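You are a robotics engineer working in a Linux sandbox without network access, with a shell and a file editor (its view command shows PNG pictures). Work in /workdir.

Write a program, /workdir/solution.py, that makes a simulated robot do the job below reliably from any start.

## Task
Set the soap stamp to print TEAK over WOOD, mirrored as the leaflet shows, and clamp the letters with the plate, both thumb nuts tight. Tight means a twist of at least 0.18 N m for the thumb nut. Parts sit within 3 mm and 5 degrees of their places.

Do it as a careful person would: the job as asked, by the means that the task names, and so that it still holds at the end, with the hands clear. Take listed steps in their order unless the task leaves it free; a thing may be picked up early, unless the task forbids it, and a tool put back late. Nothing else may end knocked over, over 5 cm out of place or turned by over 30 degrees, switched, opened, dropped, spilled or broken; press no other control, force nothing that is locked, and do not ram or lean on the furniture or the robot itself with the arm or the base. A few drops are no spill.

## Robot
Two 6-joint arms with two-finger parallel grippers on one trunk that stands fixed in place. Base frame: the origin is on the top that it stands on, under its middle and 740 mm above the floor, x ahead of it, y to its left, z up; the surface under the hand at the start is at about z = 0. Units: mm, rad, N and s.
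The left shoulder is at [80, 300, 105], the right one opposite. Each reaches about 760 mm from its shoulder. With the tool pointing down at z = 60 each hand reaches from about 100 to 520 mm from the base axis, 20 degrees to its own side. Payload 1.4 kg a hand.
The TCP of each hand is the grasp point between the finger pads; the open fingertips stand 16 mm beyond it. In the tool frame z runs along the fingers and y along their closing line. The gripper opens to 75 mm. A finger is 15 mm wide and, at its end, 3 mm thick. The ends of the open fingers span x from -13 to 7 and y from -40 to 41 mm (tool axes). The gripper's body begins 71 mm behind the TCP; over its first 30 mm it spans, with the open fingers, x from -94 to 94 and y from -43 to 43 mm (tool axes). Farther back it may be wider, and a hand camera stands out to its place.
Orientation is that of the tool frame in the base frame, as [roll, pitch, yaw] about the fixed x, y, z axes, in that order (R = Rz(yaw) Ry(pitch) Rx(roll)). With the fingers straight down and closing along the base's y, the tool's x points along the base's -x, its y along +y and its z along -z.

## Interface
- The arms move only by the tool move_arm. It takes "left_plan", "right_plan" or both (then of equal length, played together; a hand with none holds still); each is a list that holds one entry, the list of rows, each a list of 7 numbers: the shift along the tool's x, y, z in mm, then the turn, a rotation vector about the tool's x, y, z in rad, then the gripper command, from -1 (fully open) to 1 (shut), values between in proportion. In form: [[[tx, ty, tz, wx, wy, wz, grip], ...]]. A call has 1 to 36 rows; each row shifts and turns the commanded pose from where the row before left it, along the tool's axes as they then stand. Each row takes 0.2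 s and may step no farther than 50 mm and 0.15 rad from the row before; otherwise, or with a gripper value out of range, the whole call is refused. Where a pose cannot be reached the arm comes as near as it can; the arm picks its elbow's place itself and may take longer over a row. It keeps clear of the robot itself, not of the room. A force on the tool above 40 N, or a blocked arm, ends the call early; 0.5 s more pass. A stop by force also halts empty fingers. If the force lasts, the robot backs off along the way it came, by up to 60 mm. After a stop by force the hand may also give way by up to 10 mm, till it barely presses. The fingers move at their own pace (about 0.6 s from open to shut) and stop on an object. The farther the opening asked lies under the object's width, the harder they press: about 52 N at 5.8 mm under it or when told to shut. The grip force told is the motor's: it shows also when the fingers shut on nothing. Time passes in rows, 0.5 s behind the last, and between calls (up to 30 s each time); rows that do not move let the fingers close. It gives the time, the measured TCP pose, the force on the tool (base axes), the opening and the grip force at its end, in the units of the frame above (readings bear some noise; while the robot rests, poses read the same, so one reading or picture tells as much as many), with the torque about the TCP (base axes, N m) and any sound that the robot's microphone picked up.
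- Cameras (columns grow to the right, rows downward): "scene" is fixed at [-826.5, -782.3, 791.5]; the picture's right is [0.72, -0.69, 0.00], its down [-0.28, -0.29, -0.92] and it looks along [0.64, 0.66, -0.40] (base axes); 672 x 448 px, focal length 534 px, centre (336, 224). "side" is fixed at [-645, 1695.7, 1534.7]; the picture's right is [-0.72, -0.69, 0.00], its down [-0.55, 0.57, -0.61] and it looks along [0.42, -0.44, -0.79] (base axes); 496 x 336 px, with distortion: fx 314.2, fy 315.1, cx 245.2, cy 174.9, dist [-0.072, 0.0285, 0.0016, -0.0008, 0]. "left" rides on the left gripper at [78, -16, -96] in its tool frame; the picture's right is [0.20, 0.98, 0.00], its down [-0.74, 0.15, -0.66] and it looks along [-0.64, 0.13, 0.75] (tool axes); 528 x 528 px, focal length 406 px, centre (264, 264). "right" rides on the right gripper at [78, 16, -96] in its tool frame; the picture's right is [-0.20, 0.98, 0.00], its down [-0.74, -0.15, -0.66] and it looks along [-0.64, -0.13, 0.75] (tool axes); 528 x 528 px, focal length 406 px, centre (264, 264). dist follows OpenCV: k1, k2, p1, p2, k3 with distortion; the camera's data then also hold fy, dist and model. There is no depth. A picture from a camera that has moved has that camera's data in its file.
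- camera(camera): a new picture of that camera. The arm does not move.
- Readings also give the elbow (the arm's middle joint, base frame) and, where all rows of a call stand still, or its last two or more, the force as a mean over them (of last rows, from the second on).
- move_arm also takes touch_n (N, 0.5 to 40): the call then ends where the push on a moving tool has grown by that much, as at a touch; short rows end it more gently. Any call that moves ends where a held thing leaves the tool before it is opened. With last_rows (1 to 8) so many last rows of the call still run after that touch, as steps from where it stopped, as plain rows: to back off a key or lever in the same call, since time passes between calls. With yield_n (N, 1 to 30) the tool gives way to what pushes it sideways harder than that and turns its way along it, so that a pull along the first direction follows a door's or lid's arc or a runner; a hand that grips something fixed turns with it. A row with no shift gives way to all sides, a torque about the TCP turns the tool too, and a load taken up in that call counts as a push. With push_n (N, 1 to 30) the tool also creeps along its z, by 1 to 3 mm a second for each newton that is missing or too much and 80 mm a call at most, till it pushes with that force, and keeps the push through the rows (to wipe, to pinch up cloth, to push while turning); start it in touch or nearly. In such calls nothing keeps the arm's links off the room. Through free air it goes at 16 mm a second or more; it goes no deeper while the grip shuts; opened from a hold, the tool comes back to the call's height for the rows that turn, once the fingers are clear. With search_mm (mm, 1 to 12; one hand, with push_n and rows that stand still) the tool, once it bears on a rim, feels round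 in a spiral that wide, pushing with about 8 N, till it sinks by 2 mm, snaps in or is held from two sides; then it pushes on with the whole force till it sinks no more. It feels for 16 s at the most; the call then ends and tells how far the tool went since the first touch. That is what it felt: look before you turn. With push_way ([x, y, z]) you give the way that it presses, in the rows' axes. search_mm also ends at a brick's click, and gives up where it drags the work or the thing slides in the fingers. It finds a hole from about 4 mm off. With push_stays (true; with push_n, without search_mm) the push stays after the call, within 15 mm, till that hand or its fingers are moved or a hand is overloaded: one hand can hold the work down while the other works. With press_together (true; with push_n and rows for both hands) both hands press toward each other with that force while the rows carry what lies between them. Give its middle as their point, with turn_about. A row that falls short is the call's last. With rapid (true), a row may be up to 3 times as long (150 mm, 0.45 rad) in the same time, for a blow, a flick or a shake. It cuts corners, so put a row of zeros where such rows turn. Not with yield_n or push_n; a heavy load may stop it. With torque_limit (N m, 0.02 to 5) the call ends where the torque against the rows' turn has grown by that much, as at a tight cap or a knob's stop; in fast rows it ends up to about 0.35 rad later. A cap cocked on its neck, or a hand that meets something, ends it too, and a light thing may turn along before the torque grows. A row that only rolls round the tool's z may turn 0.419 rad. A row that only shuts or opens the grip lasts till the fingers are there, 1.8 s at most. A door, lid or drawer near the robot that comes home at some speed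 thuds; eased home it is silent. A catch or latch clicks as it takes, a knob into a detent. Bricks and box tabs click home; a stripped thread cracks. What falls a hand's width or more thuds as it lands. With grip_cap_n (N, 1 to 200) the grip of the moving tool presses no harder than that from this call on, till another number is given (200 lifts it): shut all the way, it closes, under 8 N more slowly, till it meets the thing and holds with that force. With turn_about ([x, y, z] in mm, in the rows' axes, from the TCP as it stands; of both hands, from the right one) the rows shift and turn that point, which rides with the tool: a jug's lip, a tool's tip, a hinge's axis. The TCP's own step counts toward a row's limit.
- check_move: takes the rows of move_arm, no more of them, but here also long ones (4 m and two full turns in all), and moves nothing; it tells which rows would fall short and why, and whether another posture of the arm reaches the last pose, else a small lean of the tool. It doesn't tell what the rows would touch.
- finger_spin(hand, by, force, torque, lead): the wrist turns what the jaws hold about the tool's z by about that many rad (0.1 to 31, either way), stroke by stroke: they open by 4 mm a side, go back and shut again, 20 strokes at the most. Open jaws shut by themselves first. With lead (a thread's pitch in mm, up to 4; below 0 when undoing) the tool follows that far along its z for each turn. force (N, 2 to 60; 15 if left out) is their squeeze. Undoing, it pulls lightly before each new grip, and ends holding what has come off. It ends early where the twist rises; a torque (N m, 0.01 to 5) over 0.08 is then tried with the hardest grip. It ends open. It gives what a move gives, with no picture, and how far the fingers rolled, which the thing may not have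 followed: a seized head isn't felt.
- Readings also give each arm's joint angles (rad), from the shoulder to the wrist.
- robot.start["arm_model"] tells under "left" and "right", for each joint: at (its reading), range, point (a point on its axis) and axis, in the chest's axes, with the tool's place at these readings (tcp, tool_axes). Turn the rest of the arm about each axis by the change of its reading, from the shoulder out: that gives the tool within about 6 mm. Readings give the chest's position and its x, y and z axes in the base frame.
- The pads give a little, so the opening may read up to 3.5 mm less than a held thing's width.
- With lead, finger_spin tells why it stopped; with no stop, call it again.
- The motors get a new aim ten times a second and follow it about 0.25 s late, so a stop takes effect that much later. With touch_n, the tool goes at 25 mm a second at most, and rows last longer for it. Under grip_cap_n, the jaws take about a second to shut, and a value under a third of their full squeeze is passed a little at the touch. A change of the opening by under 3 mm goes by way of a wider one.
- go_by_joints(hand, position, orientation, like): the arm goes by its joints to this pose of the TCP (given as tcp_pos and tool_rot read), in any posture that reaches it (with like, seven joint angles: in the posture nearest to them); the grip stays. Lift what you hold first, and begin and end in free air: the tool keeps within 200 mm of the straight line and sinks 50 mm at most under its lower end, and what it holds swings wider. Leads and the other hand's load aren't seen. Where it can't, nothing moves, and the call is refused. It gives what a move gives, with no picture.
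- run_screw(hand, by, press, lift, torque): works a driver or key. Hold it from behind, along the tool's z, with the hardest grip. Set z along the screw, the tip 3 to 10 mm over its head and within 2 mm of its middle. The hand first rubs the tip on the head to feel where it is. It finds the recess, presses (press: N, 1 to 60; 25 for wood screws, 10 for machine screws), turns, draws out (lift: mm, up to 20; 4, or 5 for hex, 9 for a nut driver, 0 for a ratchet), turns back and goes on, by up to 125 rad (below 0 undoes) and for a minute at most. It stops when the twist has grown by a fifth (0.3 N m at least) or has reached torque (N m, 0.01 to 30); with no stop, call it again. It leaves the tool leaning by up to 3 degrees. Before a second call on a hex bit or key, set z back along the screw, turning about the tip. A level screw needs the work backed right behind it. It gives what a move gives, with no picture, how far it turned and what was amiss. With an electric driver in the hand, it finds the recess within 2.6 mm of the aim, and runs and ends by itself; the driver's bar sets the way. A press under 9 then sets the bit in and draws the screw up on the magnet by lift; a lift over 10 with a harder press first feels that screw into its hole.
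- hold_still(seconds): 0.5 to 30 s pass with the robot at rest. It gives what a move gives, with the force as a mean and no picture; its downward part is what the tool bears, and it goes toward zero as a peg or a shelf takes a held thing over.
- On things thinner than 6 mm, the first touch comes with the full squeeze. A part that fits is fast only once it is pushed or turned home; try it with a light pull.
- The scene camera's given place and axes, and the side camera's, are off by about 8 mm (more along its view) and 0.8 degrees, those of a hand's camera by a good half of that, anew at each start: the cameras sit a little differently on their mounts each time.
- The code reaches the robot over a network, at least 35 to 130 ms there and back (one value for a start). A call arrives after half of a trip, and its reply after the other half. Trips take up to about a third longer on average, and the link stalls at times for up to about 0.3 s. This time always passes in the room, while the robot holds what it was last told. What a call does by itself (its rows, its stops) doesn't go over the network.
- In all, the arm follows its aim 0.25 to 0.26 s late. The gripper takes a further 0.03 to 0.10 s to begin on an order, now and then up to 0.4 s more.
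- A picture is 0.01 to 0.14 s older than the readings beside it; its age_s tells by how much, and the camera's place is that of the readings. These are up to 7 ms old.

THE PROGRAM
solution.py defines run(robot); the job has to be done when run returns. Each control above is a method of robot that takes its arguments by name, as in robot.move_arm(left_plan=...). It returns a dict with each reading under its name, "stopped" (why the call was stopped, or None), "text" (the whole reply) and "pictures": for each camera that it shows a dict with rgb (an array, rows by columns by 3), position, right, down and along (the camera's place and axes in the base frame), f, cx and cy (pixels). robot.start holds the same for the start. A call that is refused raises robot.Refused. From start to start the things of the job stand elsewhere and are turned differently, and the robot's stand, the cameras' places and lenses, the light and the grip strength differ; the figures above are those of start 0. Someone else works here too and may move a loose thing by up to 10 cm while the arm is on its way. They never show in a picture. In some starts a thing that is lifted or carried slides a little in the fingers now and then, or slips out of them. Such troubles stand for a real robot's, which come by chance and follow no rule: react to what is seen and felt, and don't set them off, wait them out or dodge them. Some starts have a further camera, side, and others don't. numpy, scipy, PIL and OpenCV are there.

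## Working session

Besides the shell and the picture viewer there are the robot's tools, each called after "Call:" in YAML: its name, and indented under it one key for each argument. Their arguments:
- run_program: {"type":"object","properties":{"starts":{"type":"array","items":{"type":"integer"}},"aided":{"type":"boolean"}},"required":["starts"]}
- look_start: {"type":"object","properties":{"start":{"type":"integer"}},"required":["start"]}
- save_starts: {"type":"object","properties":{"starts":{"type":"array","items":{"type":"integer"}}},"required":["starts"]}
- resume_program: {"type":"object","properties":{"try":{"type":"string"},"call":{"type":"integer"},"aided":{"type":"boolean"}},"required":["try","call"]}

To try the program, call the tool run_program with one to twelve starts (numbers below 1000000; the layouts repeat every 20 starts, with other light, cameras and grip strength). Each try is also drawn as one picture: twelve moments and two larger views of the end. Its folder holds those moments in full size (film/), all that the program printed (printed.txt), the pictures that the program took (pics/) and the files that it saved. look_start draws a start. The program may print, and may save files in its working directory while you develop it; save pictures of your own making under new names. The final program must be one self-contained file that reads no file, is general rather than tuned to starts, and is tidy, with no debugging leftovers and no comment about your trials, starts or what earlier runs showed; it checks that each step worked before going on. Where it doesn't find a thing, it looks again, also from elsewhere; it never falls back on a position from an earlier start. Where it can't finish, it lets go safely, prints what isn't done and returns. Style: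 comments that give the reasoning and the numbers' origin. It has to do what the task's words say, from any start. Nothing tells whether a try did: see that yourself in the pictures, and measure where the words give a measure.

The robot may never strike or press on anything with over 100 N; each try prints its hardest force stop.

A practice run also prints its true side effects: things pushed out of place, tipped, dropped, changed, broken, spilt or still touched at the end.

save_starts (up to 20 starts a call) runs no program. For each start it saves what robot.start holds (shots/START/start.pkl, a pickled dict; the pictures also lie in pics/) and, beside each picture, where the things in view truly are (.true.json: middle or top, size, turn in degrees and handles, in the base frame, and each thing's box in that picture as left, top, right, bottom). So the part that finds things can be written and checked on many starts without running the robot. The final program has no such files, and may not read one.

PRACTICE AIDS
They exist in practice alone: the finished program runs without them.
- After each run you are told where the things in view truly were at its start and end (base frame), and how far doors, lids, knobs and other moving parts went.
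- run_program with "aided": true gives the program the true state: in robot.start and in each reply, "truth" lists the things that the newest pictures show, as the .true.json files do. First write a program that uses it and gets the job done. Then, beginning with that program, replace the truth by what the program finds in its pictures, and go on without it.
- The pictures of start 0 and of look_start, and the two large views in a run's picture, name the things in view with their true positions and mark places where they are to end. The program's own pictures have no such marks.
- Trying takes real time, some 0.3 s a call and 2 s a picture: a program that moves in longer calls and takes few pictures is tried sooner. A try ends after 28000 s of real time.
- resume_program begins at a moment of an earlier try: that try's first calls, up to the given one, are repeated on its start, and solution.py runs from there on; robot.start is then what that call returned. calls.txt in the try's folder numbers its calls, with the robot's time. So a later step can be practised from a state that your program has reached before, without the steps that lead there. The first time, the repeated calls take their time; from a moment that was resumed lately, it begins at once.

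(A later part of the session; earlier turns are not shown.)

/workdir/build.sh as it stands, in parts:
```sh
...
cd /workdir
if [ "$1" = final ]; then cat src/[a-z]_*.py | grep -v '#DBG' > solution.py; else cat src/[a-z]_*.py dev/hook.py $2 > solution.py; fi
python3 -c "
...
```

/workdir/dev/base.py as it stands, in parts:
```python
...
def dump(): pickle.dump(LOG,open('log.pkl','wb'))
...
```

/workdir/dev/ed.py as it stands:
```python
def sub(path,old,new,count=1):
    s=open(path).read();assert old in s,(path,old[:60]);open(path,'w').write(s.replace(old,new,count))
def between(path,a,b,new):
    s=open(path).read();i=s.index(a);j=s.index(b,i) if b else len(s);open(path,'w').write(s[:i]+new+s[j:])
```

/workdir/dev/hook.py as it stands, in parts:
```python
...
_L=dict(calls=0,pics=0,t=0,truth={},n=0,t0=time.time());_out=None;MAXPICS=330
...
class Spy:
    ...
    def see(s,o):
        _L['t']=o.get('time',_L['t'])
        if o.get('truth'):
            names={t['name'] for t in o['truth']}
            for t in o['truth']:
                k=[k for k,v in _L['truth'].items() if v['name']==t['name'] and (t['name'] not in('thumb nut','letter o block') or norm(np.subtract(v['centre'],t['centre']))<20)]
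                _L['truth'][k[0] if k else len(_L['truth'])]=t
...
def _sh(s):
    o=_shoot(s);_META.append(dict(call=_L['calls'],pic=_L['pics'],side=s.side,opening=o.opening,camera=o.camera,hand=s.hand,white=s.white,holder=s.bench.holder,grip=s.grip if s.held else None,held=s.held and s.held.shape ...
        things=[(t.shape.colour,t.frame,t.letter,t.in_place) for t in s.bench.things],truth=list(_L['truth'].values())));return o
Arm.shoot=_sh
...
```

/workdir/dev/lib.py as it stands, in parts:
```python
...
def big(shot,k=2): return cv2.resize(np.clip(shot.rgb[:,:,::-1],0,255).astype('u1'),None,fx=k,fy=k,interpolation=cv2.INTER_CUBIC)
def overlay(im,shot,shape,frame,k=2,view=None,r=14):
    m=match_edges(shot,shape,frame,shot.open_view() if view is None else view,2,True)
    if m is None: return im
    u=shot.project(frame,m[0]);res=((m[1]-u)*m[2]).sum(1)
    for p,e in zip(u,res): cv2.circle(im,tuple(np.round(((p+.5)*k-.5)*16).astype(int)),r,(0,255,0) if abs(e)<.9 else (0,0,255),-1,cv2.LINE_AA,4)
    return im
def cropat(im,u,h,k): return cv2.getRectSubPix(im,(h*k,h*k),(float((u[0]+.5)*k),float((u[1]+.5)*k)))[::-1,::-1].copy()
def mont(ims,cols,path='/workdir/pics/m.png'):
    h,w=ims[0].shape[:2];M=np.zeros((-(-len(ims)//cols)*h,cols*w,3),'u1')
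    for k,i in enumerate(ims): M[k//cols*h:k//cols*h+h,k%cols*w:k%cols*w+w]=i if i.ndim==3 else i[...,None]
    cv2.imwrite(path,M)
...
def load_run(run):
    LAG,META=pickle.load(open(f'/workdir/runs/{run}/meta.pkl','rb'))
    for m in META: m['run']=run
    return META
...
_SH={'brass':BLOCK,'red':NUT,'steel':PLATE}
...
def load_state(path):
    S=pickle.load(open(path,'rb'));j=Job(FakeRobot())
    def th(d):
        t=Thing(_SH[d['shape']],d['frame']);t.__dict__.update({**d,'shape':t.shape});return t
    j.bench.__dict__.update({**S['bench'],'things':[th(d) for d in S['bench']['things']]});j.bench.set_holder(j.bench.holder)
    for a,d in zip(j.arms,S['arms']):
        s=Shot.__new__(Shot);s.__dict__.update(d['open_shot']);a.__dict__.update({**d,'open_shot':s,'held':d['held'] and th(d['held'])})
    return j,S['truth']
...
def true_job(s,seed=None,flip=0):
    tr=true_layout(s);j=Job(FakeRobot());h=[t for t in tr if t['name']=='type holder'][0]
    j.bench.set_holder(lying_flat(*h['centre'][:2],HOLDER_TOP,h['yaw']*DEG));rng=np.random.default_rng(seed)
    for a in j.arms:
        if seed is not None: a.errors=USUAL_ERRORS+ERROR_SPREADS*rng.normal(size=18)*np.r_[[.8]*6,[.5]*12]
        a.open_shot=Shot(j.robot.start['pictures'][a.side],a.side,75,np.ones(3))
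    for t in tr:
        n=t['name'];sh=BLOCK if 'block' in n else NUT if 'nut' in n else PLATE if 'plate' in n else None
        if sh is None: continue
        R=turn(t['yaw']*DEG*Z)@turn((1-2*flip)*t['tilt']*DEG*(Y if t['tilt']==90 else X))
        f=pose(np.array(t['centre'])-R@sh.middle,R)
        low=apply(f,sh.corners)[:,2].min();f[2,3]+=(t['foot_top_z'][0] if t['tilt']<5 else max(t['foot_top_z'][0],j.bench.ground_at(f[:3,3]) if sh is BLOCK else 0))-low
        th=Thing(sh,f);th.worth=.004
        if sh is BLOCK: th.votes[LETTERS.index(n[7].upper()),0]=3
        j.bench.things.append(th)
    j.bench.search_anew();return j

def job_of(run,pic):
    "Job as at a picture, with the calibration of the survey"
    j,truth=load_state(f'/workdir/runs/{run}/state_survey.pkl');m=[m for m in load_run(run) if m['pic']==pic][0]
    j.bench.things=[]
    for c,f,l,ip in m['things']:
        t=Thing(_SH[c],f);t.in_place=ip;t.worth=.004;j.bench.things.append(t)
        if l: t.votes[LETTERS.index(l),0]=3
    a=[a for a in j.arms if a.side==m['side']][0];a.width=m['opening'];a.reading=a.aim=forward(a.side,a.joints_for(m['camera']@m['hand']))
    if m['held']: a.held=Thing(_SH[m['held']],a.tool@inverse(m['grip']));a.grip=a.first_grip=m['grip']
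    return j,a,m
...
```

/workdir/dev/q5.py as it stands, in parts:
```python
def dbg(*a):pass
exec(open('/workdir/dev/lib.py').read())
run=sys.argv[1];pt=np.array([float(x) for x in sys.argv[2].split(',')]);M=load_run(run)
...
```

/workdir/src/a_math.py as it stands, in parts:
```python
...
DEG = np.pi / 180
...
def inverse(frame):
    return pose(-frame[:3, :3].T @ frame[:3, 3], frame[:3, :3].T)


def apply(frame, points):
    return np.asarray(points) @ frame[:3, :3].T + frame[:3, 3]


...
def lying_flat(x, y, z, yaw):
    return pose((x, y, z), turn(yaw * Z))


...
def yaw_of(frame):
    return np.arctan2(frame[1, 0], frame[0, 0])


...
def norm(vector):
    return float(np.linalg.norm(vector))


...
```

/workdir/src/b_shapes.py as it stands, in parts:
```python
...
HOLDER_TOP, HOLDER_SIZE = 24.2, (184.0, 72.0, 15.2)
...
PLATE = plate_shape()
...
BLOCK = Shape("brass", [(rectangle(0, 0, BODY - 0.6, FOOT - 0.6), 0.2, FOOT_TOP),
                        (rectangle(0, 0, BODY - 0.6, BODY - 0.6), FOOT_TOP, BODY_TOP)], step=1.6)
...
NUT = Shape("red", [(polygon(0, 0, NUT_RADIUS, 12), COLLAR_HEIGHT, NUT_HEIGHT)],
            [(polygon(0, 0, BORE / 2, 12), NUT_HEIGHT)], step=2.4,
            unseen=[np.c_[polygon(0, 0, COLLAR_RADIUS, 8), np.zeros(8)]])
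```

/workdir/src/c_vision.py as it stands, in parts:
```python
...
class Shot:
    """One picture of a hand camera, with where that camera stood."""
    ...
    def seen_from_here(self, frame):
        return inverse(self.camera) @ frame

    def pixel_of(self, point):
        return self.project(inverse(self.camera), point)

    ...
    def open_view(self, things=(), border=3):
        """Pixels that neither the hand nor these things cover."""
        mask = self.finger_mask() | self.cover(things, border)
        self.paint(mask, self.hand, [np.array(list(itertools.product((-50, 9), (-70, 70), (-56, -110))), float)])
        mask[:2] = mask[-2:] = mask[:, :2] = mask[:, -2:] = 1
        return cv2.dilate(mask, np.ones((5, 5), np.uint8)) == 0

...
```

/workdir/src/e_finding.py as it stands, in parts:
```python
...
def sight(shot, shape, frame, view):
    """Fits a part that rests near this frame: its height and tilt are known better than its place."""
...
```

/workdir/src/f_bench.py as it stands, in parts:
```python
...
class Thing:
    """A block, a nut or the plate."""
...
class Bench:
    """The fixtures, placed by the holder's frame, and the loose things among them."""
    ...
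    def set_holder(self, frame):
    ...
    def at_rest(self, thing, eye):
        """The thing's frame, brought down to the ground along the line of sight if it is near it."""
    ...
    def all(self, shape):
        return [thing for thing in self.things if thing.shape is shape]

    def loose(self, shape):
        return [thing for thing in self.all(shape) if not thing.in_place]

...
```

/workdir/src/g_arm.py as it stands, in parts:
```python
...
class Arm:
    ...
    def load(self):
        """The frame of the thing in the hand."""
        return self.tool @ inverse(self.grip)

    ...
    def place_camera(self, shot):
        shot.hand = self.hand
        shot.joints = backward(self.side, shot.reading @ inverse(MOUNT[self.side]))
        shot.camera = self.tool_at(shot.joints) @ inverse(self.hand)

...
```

```bash
cd /workdir && cat > dev/vb.py <<'E'
# vision benchmark data: python3 dev/vb.py build RUNGLOB  -> /tmp/vb.pkl
def dbg(*a):pass
exec(open('/workdir/dev/lib.py').read())
import os
def cases(pattern):
    out=[]
    for d in sorted(glob.glob('/workdir/runs/'+pattern)):
        run=os.path.basename(d);M=load_run(run);last={m['side']:m for m in M}
        h=[t for t in M[-1]['truth'] if t['name']=='type holder']
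        if not h: continue
        P=sorted([p for p in glob.glob(f"{d}/pics/*.png") if not p.split('/')[-1].startswith('000')],key=lambda p:int(p.split('/')[-1].split('_')[0]))
        S=pickle.load(open(d+'/state_survey.pkl','rb'));H=S['bench']['holder']
        G=H@inverse(lying_flat(*h[0]['centre'][:2],HOLDER_TOP,h[0]['yaw']*DEG));j,_=load_state(d+'/state_survey.pkl');arms={a.side:a for a in j.arms}
        for m in M:
            f=P[m['pic']-1];c=json.load(open(f[:-3]+'json'));c['rgb']=np.zeros((528,528,3),'u1')
            a=arms[m['side']];s=Shot(c,m['side'],m['opening'],a.white);a.place_camera(s);tr=[]
            for t in m['truth']:
                if ('block' in t['name'] or 'nut' in t['name']) and t.get('box'):
                    p=apply(G,np.array(t['centre']));u=s.pixel_of(p);b=t['box']
                    if apply(inverse(s.camera),p)[2]>50 and norm(u-[(b[0]+b[2])/2,(b[1]+b[3])/2])<8+406*7/norm(p-s.camera[:3,3]):
                        tr.append(dict(name=t['name'],middle=p,yaw=t['yaw']*DEG+yaw_of(G),tilt=t['tilt'],box=b))
            out.append(dict(run=run,pic=m['pic'],file=f,side=m['side'],opening=m['opening'],white=a.white,hand=a.hand,camera=s.camera,holder=H,held=m['held'],grip=m['grip'],things=m['things'],truth=tr))
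    return out
def case_shot(k):
    c=json.load(open(k['file'][:-3]+'json'));c['rgb']=np.array(Image.open(k['file']).convert('RGB'))
    s=Shot(c,k['side'],k['opening'],k['white']);s.hand=k['hand'];s.camera=k['camera'];return s
def case_bench(k):
    b=Bench();b.set_holder(k['holder'])
    for c,f,l,ip in k['things']:
        t=Thing(_SH[c],f);t.in_place=ip;t.worth=.003;b.things.append(t)
    if not b.all(PLATE) and k['held']!='steel': b.things.append(Thing(PLATE,b.on_rests))
    return b
def case_view(k,s): return s.open_view([(s.hand@inverse(k['grip']),_SH[k['held']])],13) if k['held'] else s.open_view()
def tilt_of(f): return np.degrees(np.arccos(np.clip(f[2,2],-1,1)))
def tile(s,shape,frame,view,text,mid):
    im=big(s)
    if frame is not None: overlay(im,s,shape,s.seen_from_here(frame),view=view,r=18)
    im=np.clip(255*(im/255.)**.75,0,255).astype('u1');h=int(406*56/norm(mid-s.camera[:3,3]))
    im=cv2.resize(cropat(im,s.pixel_of(mid),h,2),(196,196),interpolation=cv2.INTER_AREA)
    for i,t in enumerate(text.split('|')): cv2.putText(im,t,(2,12+13*i),0,.4,(0,255,255),1)
    return im
if sys.argv[1:2]==['build']:
    C=sum([cases(p) for p in sys.argv[2:]],[]);pickle.dump(C,open('/tmp/vb.pkl','wb'));print(len(C),sum(len(k['truth']) for k in C))
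E
time python3 dev/vb.py build '019_*'
cat > dev/v1.py <<'E'
# tracked sightings
exec(open('/workdir/dev/vb.py').read())
from multiprocessing import Pool
C=pickle.load(open('/tmp/vb.pkl','rb'));cv2.setNumThreads(1)
def work(k):
    out=[];s=None
    if k['pic']<25: return out
    b=case_bench(k)
    for t in b.loose(BLOCK)+b.loose(NUT):
        tr=[x for x in k['truth'] if ('nut' in x['name'])==(t.shape is NUT) and norm(x['middle']-t.middle)<9 and abs(x['tilt']-tilt_of(t.frame))<20]
        if not tr or norm(t.middle-k['camera'][:3,3])>240: continue
        if s is None: s=case_shot(k);view=case_view(k,s)
        g=sight(s,t.shape,b.at_rest(t,s.camera[:3,3]),view)
        if g.in_view<.9: continue
        x=tr[0];dy=((yaw_of(g.frame)-x['yaw'])/DEG+90)%180-90 if t.shape is BLOCK and x['tilt']<5 else 0
        r=dict(run=k['run'],pic=k['pic'],nut=t.shape is NUT,share=g.share,merit=g.merit,d=g.middle-x['middle'],dtilt=tilt_of(g.frame)-x['tilt'],dyaw=dy,lying=x['tilt']>20,ov=getattr(g,'overlap',0))
        r['tile']=tile(s,t.shape,g.frame,view,f"{k['run'][-2:]} p{k['pic']} s{g.share:.2f} o{r['ov']:.2f}|t{r['dtilt']:.0f} y{dy:.0f} z{r['d'][2]:.0f}",g.middle);out.append(r)
    return out
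R=sum(Pool(2).map(work,C,8),[])
for name,sel in (('standing',[r for r in R if not r['nut'] and not r['lying']]),('lying',[r for r in R if not r['nut'] and r['lying']]),('nuts',[r for r in R if r['nut']])):
    sh=np.array([r['share'] for r in sel]);dy=np.abs([r['dyaw'] for r in sel]);dt=np.abs([r['dtilt'] for r in sel]);dz=np.array([r['d'][2] for r in sel])
    print(name,len(sel),'share pct',np.percentile(sh,[1,5,20,50]),'ov',np.percentile([r['ov'] for r in sel],[1,5,20,50]),'<.7:',(sh<.7).sum(),'yaw>8:',(dy>8).sum(),'yaw>45',(dy>45).sum(),'tilt',np.percentile(dt,[50,90,99]),'dz',np.percentile(dz,[1,10,50,90,99]))
R.sort(key=lambda r:r['share']-abs(r['dyaw'])/60);mont([r['tile'] for r in R[:40]],8)
E
time python3 dev/v1.py
```

```text
1707 0
real	0m6.687s
user	0m5.514s
sys	0m0.361s
Traceback (most recent call last):
  File "/workdir/dev/v1.py", line 22, in <module>
    print(name,len(sel),'share pct',np.percentile(sh,[1,5,20,50]),'ov',np.percentile([r['ov'] for r in sel],[1,5,20,50]),'<.7:',(sh<.7).sum(),'yaw>8:',(dy>8).sum(),'yaw>45',(dy>45).sum(),'tilt',np.percentile(dt,[50,90,99]),'dz',np.percentile(dz,[1,10,50,90,99]))
                                    ~~~~~~~~~~~~~^^^^^^^^^^^^^^^^
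IndexError: index -1 is out of bounds for axis 0 with size 0

real	0m1.697s
user	0m2.700s
sys	0m0.126s
```

View /workdir/pics/m.png

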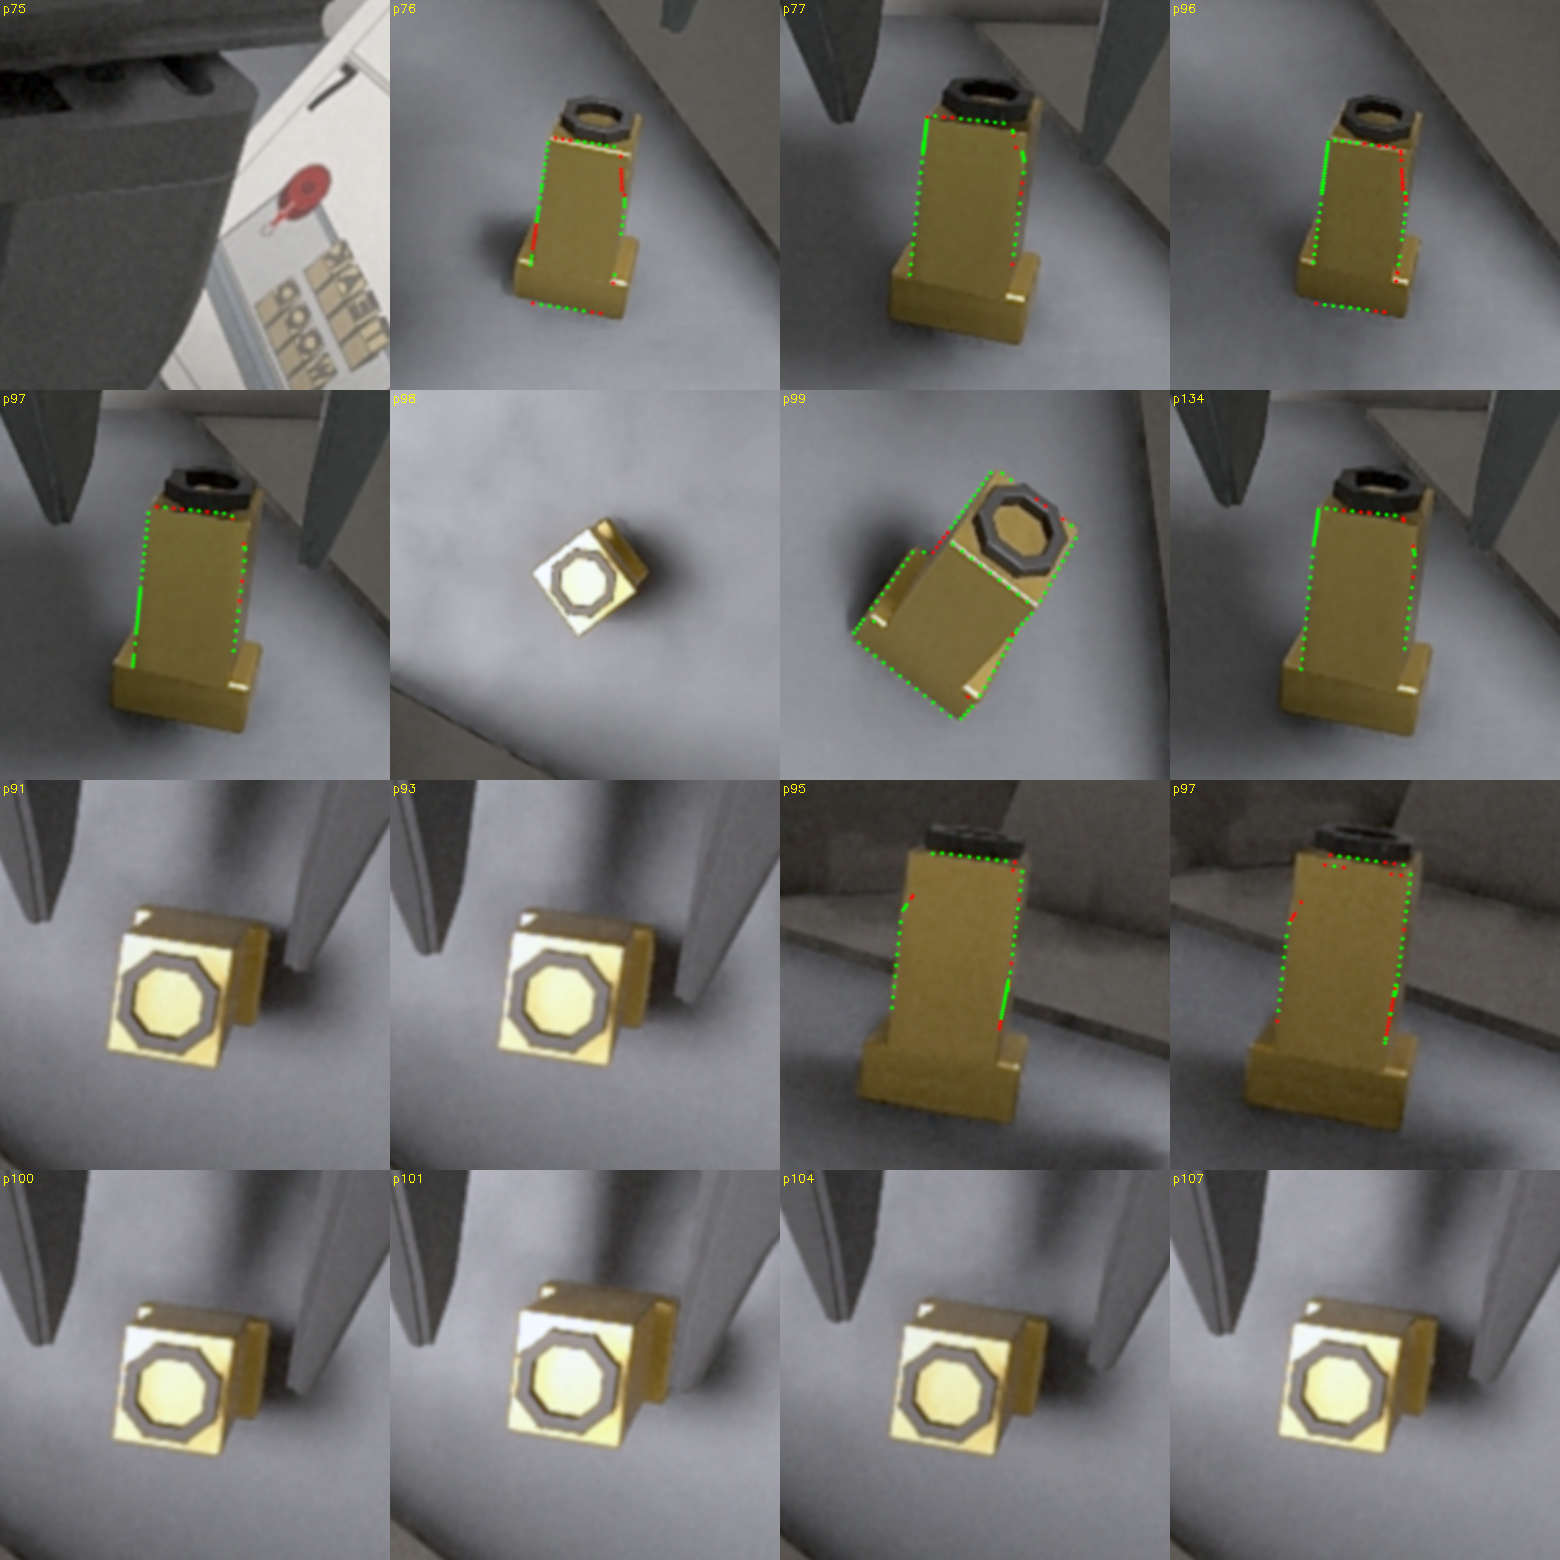

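```bash
cd /workdir && python3 - <<'E'
import pickle
L,M=pickle.load(open('runs/019_start43/meta.pkl','rb'))
for p in (25,81): print(p,len(M[p]['truth']),M[p]['truth'][:2],[ (t['name'],t['centre']) for t in M[p]['truth'] if ' o ' in t['name']])
E
```

```text
25 17 [{'name': 'letter t block', 'centre': [347.0, -255.0, 26.0], 'size': [15.0, 20.0, 34.0], 'yaw': 160.0, 'tilt': 0, 'foot_top_z': [9.0, 44.0]}, {'name': 'letter e block', 'centre': [205.0, 91.0, 17.0], 'size': [15.0, 20.0, 34.0], 'yaw': -33.0, 'tilt': 0, 'foot_top_z': [0.0, 35.0]}] [('letter o block', [230.0, -214.0, 26.0]), ('letter o block', [181.0, 47.0, 9.0])]
81 24 [{'name': 'letter t block', 'centre': [414.0, -57.0, 34.0], 'size': [15.0, 20.0, 34.0], 'yaw': -90.0, 'tilt': 0, 'foot_top_z': [17.0, 52.0]}, {'name': 'letter e block', 'centre': [414.0, -39.0, 34.0], 'size': [15.0, 20.0, 34.0], 'yaw': -90.0, 'tilt': 0, 'foot_top_z': [17.0, 52.0]}] [('letter o block', [231.0, -214.0, 37.0]), ('letter o block', [181.0, 47.0, 9.0]), ('letter o block', [380.0, -39.0, 34.0]), ('letter o block', [120.0, 70.0, 19.0]), ('letter o block', [306.0, -150.0, 28.0]), ('letter o block', [308.0, -149.0, 18.0]), ('letter o block', [317.0, 70.0, 37.0]), ('letter o block', [351.0, 65.0, 17.0])]
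```

```bash
cd /workdir && python3 - <<'E'
exec(open('dev/ed.py').read())
sub('dev/hook.py',"        if o.get('truth'):\n","        _L['now']=o.get('truth') or []\n        if o.get('truth'):\n")
sub('dev/hook.py',"truth=list(_L['truth'].values())));return o","truth=list(_L['truth'].values()),now=_L['now']));return o")
sub('dev/vb.py',"        for m in M:\n            f=P","        before=set()\n        for m in M:\n            fresh=m.get('now') or [t for t in m['truth'] if id(t) not in before];before={id(t) for t in m['truth']}\n            f=P")
between('dev/vb.py',"            for t in m['truth']:\n                if ('block'","            out.append(dict(run",'''            for t in fresh:
                if ('block' in t['name'] or 'nut' in t['name']) and t['foot_top_z'][0]<12:
                    p=apply(G,np.array(t['centre']));u=s.pixel_of(p)
                    if apply(inverse(s.camera),p)[2]>50 and (u>0).all() and (u<528).all():
                        tr.append(dict(name=t['name'],middle=p,yaw=t['yaw']*DEG+yaw_of(G),tilt=t['tilt']))
''')
E
time python3 dev/vb.py build '019_*'; time python3 dev/v1.py
```

```text
1707 4443
standing 504 share pct [0.44 0.66 0.73 0.81] ov [0. 0. 0. 0.] <.7: 57 yaw>8: 8 yaw>45 6 tilt [0.74 1.48 3.29] dz [-4.7  -3.24 -1.4   0.24  1.81]
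lying 47 share pct [0.59 0.71 0.75 0.82] ov [0. 0. 0. 0.] <.7: 1 yaw>8: 0 yaw>45 0 tilt [0.5  2.13 4.48] dz [-4.61 -3.04 -0.73  0.27  0.96]
nuts 58 share pct [0.59 0.69 0.73 0.77] ov [0. 0. 0. 0.] <.7: 6 yaw>8: 0 yaw>45 0 tilt [0.41 0.94 8.55] dz [-1.4  -0.67  0.13  1.07  1.8 ]
real	0m6.311s
user	0m6.095s
sys	0m0.232s

real	0m44.048s
user	1m18.661s
sys	0m3.278s
```

View /workdir/pics/m.png

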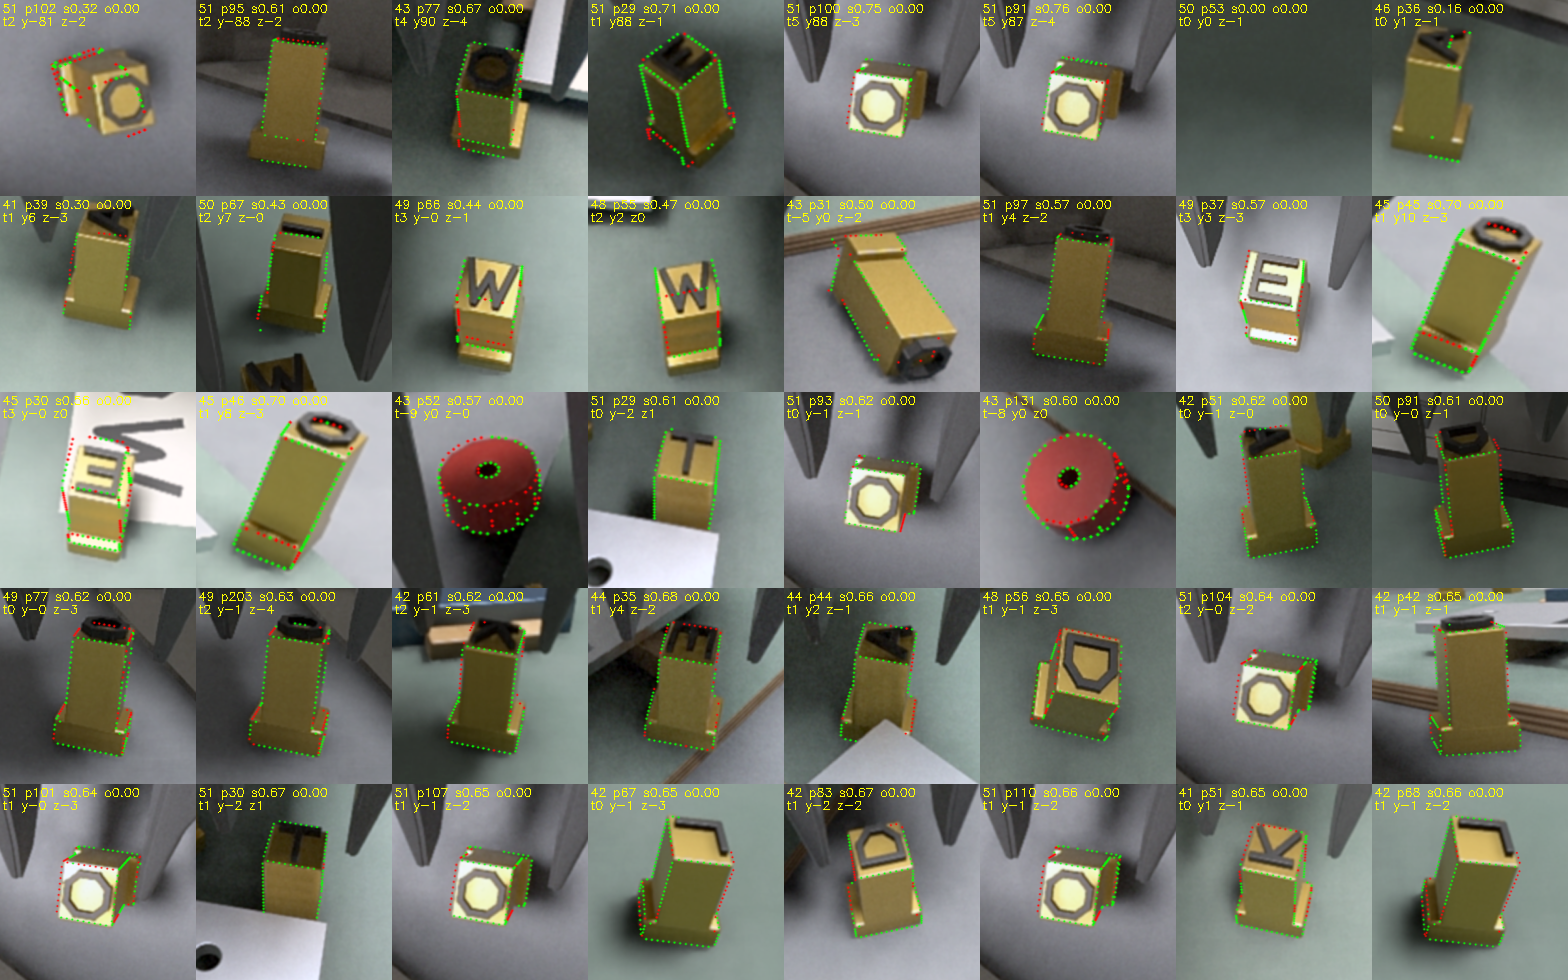

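```bash
cd /workdir; wc -l src/*; ls dev; cat build.sh; cat src/b_shapes.py
```

```text
    89 src/a_math.py
   130 src/b_shapes.py
   254 src/c_vision.py
    45 src/d_kin.py
   204 src/e_finding.py
   250 src/f_bench.py
   240 src/g_arm.py
   225 src/h_plan.py
   331 src/i_job.py
   376 src/j_steps.py
  2144 total
V.pkl
b1.py
b2.py
b3.py
base.py
bf.pkl
bk.pkl
c1.py
cal1.py
crop.py
data.pkl
data2.pkl
e1.py
e2.py
e3.py
ed.py
f1.py
fing.py
fing2.py
fit0.py
h1.py
hook.py
hp.pkl
k1.py
k2.py
k3.py
k4.py
k5.py
kin0.py
l1.py
land_009_start1.pkl
land_009_start4.pkl
land_009_start5.pkl
land_009_start6.pkl
land_009_start7.pkl
lg.sh
lib.py
ml.py
mont.py
n1.py
n2.py
ov.py
p1.py
p2.py
p3.py
poses5.pkl
prep.py
prep2.py
q1.py
q2.py
q3.py
q4.py
q5.py
r1.py
r2.py
r3.py
r4.py
s1.py
sag.py
show.py
sight.pkl
t.py
v1.py
vb.py
w1.py
w2.py
w3.py
w4.py
x1.py
x2.py
x3.py
x4.py
x5.py
x6.py
x7.py
x8.py
z1.py
#!/bin/bash
# ./build.sh dev|final
cd /workdir
if [ "$1" = final ]; then cat src/[a-z]_*.py | grep -v '#DBG' > solution.py; else cat src/[a-z]_*.py dev/hook.py $2 > solution.py; fi
python3 -c "
import time;t=time.time()
import solution;print('built',round(time.time()-t,1),'s')"
# ----------------------------------------------------------------------------------------------
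# The parts. All sizes were measured in hand-camera pictures.
# The holder's frame lies in the middle of its top face: x to the reader's right, y towards the
# leaflet. A block's frame lies in the middle of its sole, y towards the top of its letter. The
# frames of the plate and of a nut lie in the middle of the underside.
# ----------------------------------------------------------------------------------------------

BOARD_TOP, BOARD_SIZE, BOARD_Y = 9.0, (850.0, 300.0), -30.0
HOLDER_TOP, HOLDER_SIZE = 24.2, (184.0, 72.0, 15.2)
POCKET_SIZE, POCKET_DEPTH, PITCH, ROW_Y = (15.8, 20.8), 7.0, 18.0, 17.0
STUD_X, STUD_TOP = 74.0, 15.0
BODY, BODY_TOP, FOOT, FOOT_TOP, LETTER_TOP = 15.0, 32.0, 20.0, 7.0, 34.5
PLATE_SIZE, WINDOW_SIZE, HOLE = (180.0, 58.0, 5.0), (71.8, 16.6), 7.3
PLATE_SEAT = 1.0        # the plate lies on the blocks' feet
RESTS_X, RESTS_Y, RESTS_TOP = 54.0, -115.0, 19.0
NUT_RADIUS, NUT_HEIGHT, COLLAR_RADIUS, COLLAR_HEIGHT, BORE = 14.0, 16.0, 8.0, 5.0, 6.0
FLAT, NUT_WIDTH = 30 * DEG, 27.0        # a nut's wheel has twelve flats
NUT_OPENING = 36.0      # the fingers pass round the wheel, and clear of the letters
TIGHT = 0.35            # N m: twice what is asked, since torques are only reckoned from the motors
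THREAD = 1.0            # mm a turn: the studs are M6
NUT_TURNS = 6 * 2 * np.pi               # a nut slips 3 mm onto its stud, and is then 6 mm over the plate
LEAFLET_Y, LEAFLET_WIDTH, LEAFLET_HEIGHT, LEAFLET_LEAN = 138.0, 420.0, 265.0, 28 * DEG
WALL_Y = 335.0

# Mirrored, each word runs from right to left, and the first word lies in the far row. This is
# also the order of the leaflet's steps.
SLOTS = [(letter, (1.5 - place) * PITCH, row * ROW_Y)
         for word, row in (("TEAK", 1), ("WOOD", -1)) for place, letter in enumerate(word)]

OUTLINE, RIM = range(2)             # kinds of edge: convex, or round an opening


def rectangle(x, y, width, depth):
    return [(x + i * width / 2, y + j * depth / 2) for i, j in ((-1, -1), (1, -1), (1, 1), (-1, 1))]


def polygon(x, y, radius, corners):
    angles = np.arange(corners) * 2 * np.pi / corners
    return np.c_[x + radius * np.cos(angles), y + radius * np.sin(angles)]


class Shape:
    """A part made of upright prisms, with points along its edges for matching it to pictures."""

    def __init__(self, colour, prisms, openings=(), step=2.0, unseen=()):
        self.colour = colour
        self.solids = [np.array([(*corner, z) for z in (low, high) for corner in outline])
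                       for outline, low, high in prisms]
        self.planes = [np.unique(ConvexHull(solid).equations.round(5), axis=0)
                       for solid in self.solids]
        self.corners = np.vstack([*self.solids, *unseen])
        self.middle = (self.corners.min(0) + self.corners.max(0)) / 2
        rows = []
        for outline, low, high in prisms:
            rows += self._ring(outline, high, Z, OUTLINE, step) + self._ring(outline, low, -Z, OUTLINE, step)
            normals = self._normals(outline)
            for i, corner in enumerate(outline):
                rows += self._line((*corner, low), (*corner, high), normals[i - 1], normals[i], OUTLINE, step)
        for outline, z in openings:
            rows += self._ring(outline, z, Z, RIM, step)
        self.edges = np.array(rows)
        # Where one prism stands on another, the edges between them are no part of the outline.
        below = self.edges[:, :3] + 0.2 * self.edges[:, 6:9] - 0.2 * self.edges[:, 9:12]
        self.edges = self.edges[~self.contains(below) | (self.edges[:, 12] == RIM)]

    @staticmethod
    def _normals(outline):
        along = unit(np.roll(outline, -1, 0) - np.array(outline))
        return np.c_[along[:, 1], -along[:, 0], np.zeros(len(along))]

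    def _ring(self, outline, z, face, kind, step):
        walls = self._normals(outline) * (-1 if kind == RIM else 1)
        return [row for i, wall in enumerate(walls) for row in self._line(
            (*outline[i], z), (*outline[(i + 1) % len(walls)], z), face, wall, kind, step)]

    @staticmethod
    def _line(start, end, face, other_face, kind, step):
        """Rows of point, direction, the normals of both faces and kind; none right at a corner."""
        start, end = np.array(start, float), np.array(end, float)
        length = norm(end - start)
        count, spare = max(1, round(length / step)), min(0.6, 0.2 * length)
        places = spare + (np.arange(count) + 0.5) / count * (length - 2 * spare)
        return [np.r_[start + unit(end - start) * place, unit(end - start), face, other_face, kind]
                for place in places]

    def contains(self, points):
        return np.any([(points @ p[:, :3].T + p[:, 3] < 0).all(1) for p in self.planes], axis=0)

    def meets(self, eye, points, beyond=False):
        """Whether the rays from the eye enter the part before these points (or at all)."""
        hit = np.zeros(len(points), bool)
        for planes in self.planes:
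            start = planes[:, :3] @ eye + planes[:, 3] + 0.05
            rate = (points - eye) @ planes[:, :3].T
            crossing = -start / np.where(np.abs(rate) < 1e-9, 1e-9, rate)
            enters = np.where(rate < 0, crossing, 0).max(1)
            leaves = np.where(rate >= 0, crossing, np.inf).min(1)
            hit |= (enters < leaves) & (beyond | (enters < 0.997))
        return hit


def holder_shape():
    length, depth, height = HOLDER_SIZE
    shape = Shape("blue", [(rectangle(0, 0, length, depth), -height, 0)],
                  [(rectangle(x, y, *POCKET_SIZE), 0) for _, x, y in SLOTS], step=3.5)
    # Wooden stops hide the middle of each side up to 8.5 mm under the top face.
    edges = shape.edges
    behind_stop = (edges[:, 8] < -0.5) & ((np.abs(edges[:, 0]) < 54) | (np.abs(edges[:, 1]) < 23))
    edges[behind_stop, :3] += 0.5 * edges[behind_stop, 9:12] + (height - 8.5) * Z
    return shape


def plate_shape():
    length, depth, height = PLATE_SIZE
    openings = [(outline, height) for side in (-1, 1) for outline in (
        rectangle(0, side * ROW_Y, *WINDOW_SIZE), polygon(side * STUD_X, 0, HOLE / 2, 12))]
    return Shape("steel", [(rectangle(0, 0, length, depth), 0, height)], openings, step=3.0)


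HOLDER = holder_shape()
PLATE = plate_shape()
# Its rounded edges make a block look 0.6 mm slimmer than it is.
BLOCK = Shape("brass", [(rectangle(0, 0, BODY - 0.6, FOOT - 0.6), 0.2, FOOT_TOP),
                        (rectangle(0, 0, BODY - 0.6, BODY - 0.6), FOOT_TOP, BODY_TOP)], step=1.6)
# A nut is a red wheel on a steel collar, which the wheel hides from above.
NUT = Shape("red", [(polygon(0, 0, NUT_RADIUS, 12), COLLAR_HEIGHT, NUT_HEIGHT)],
            [(polygon(0, 0, BORE / 2, 12), NUT_HEIGHT)], step=2.4,
            unseen=[np.c_[polygon(0, 0, COLLAR_RADIUS, 8), np.zeros(8)]])
```

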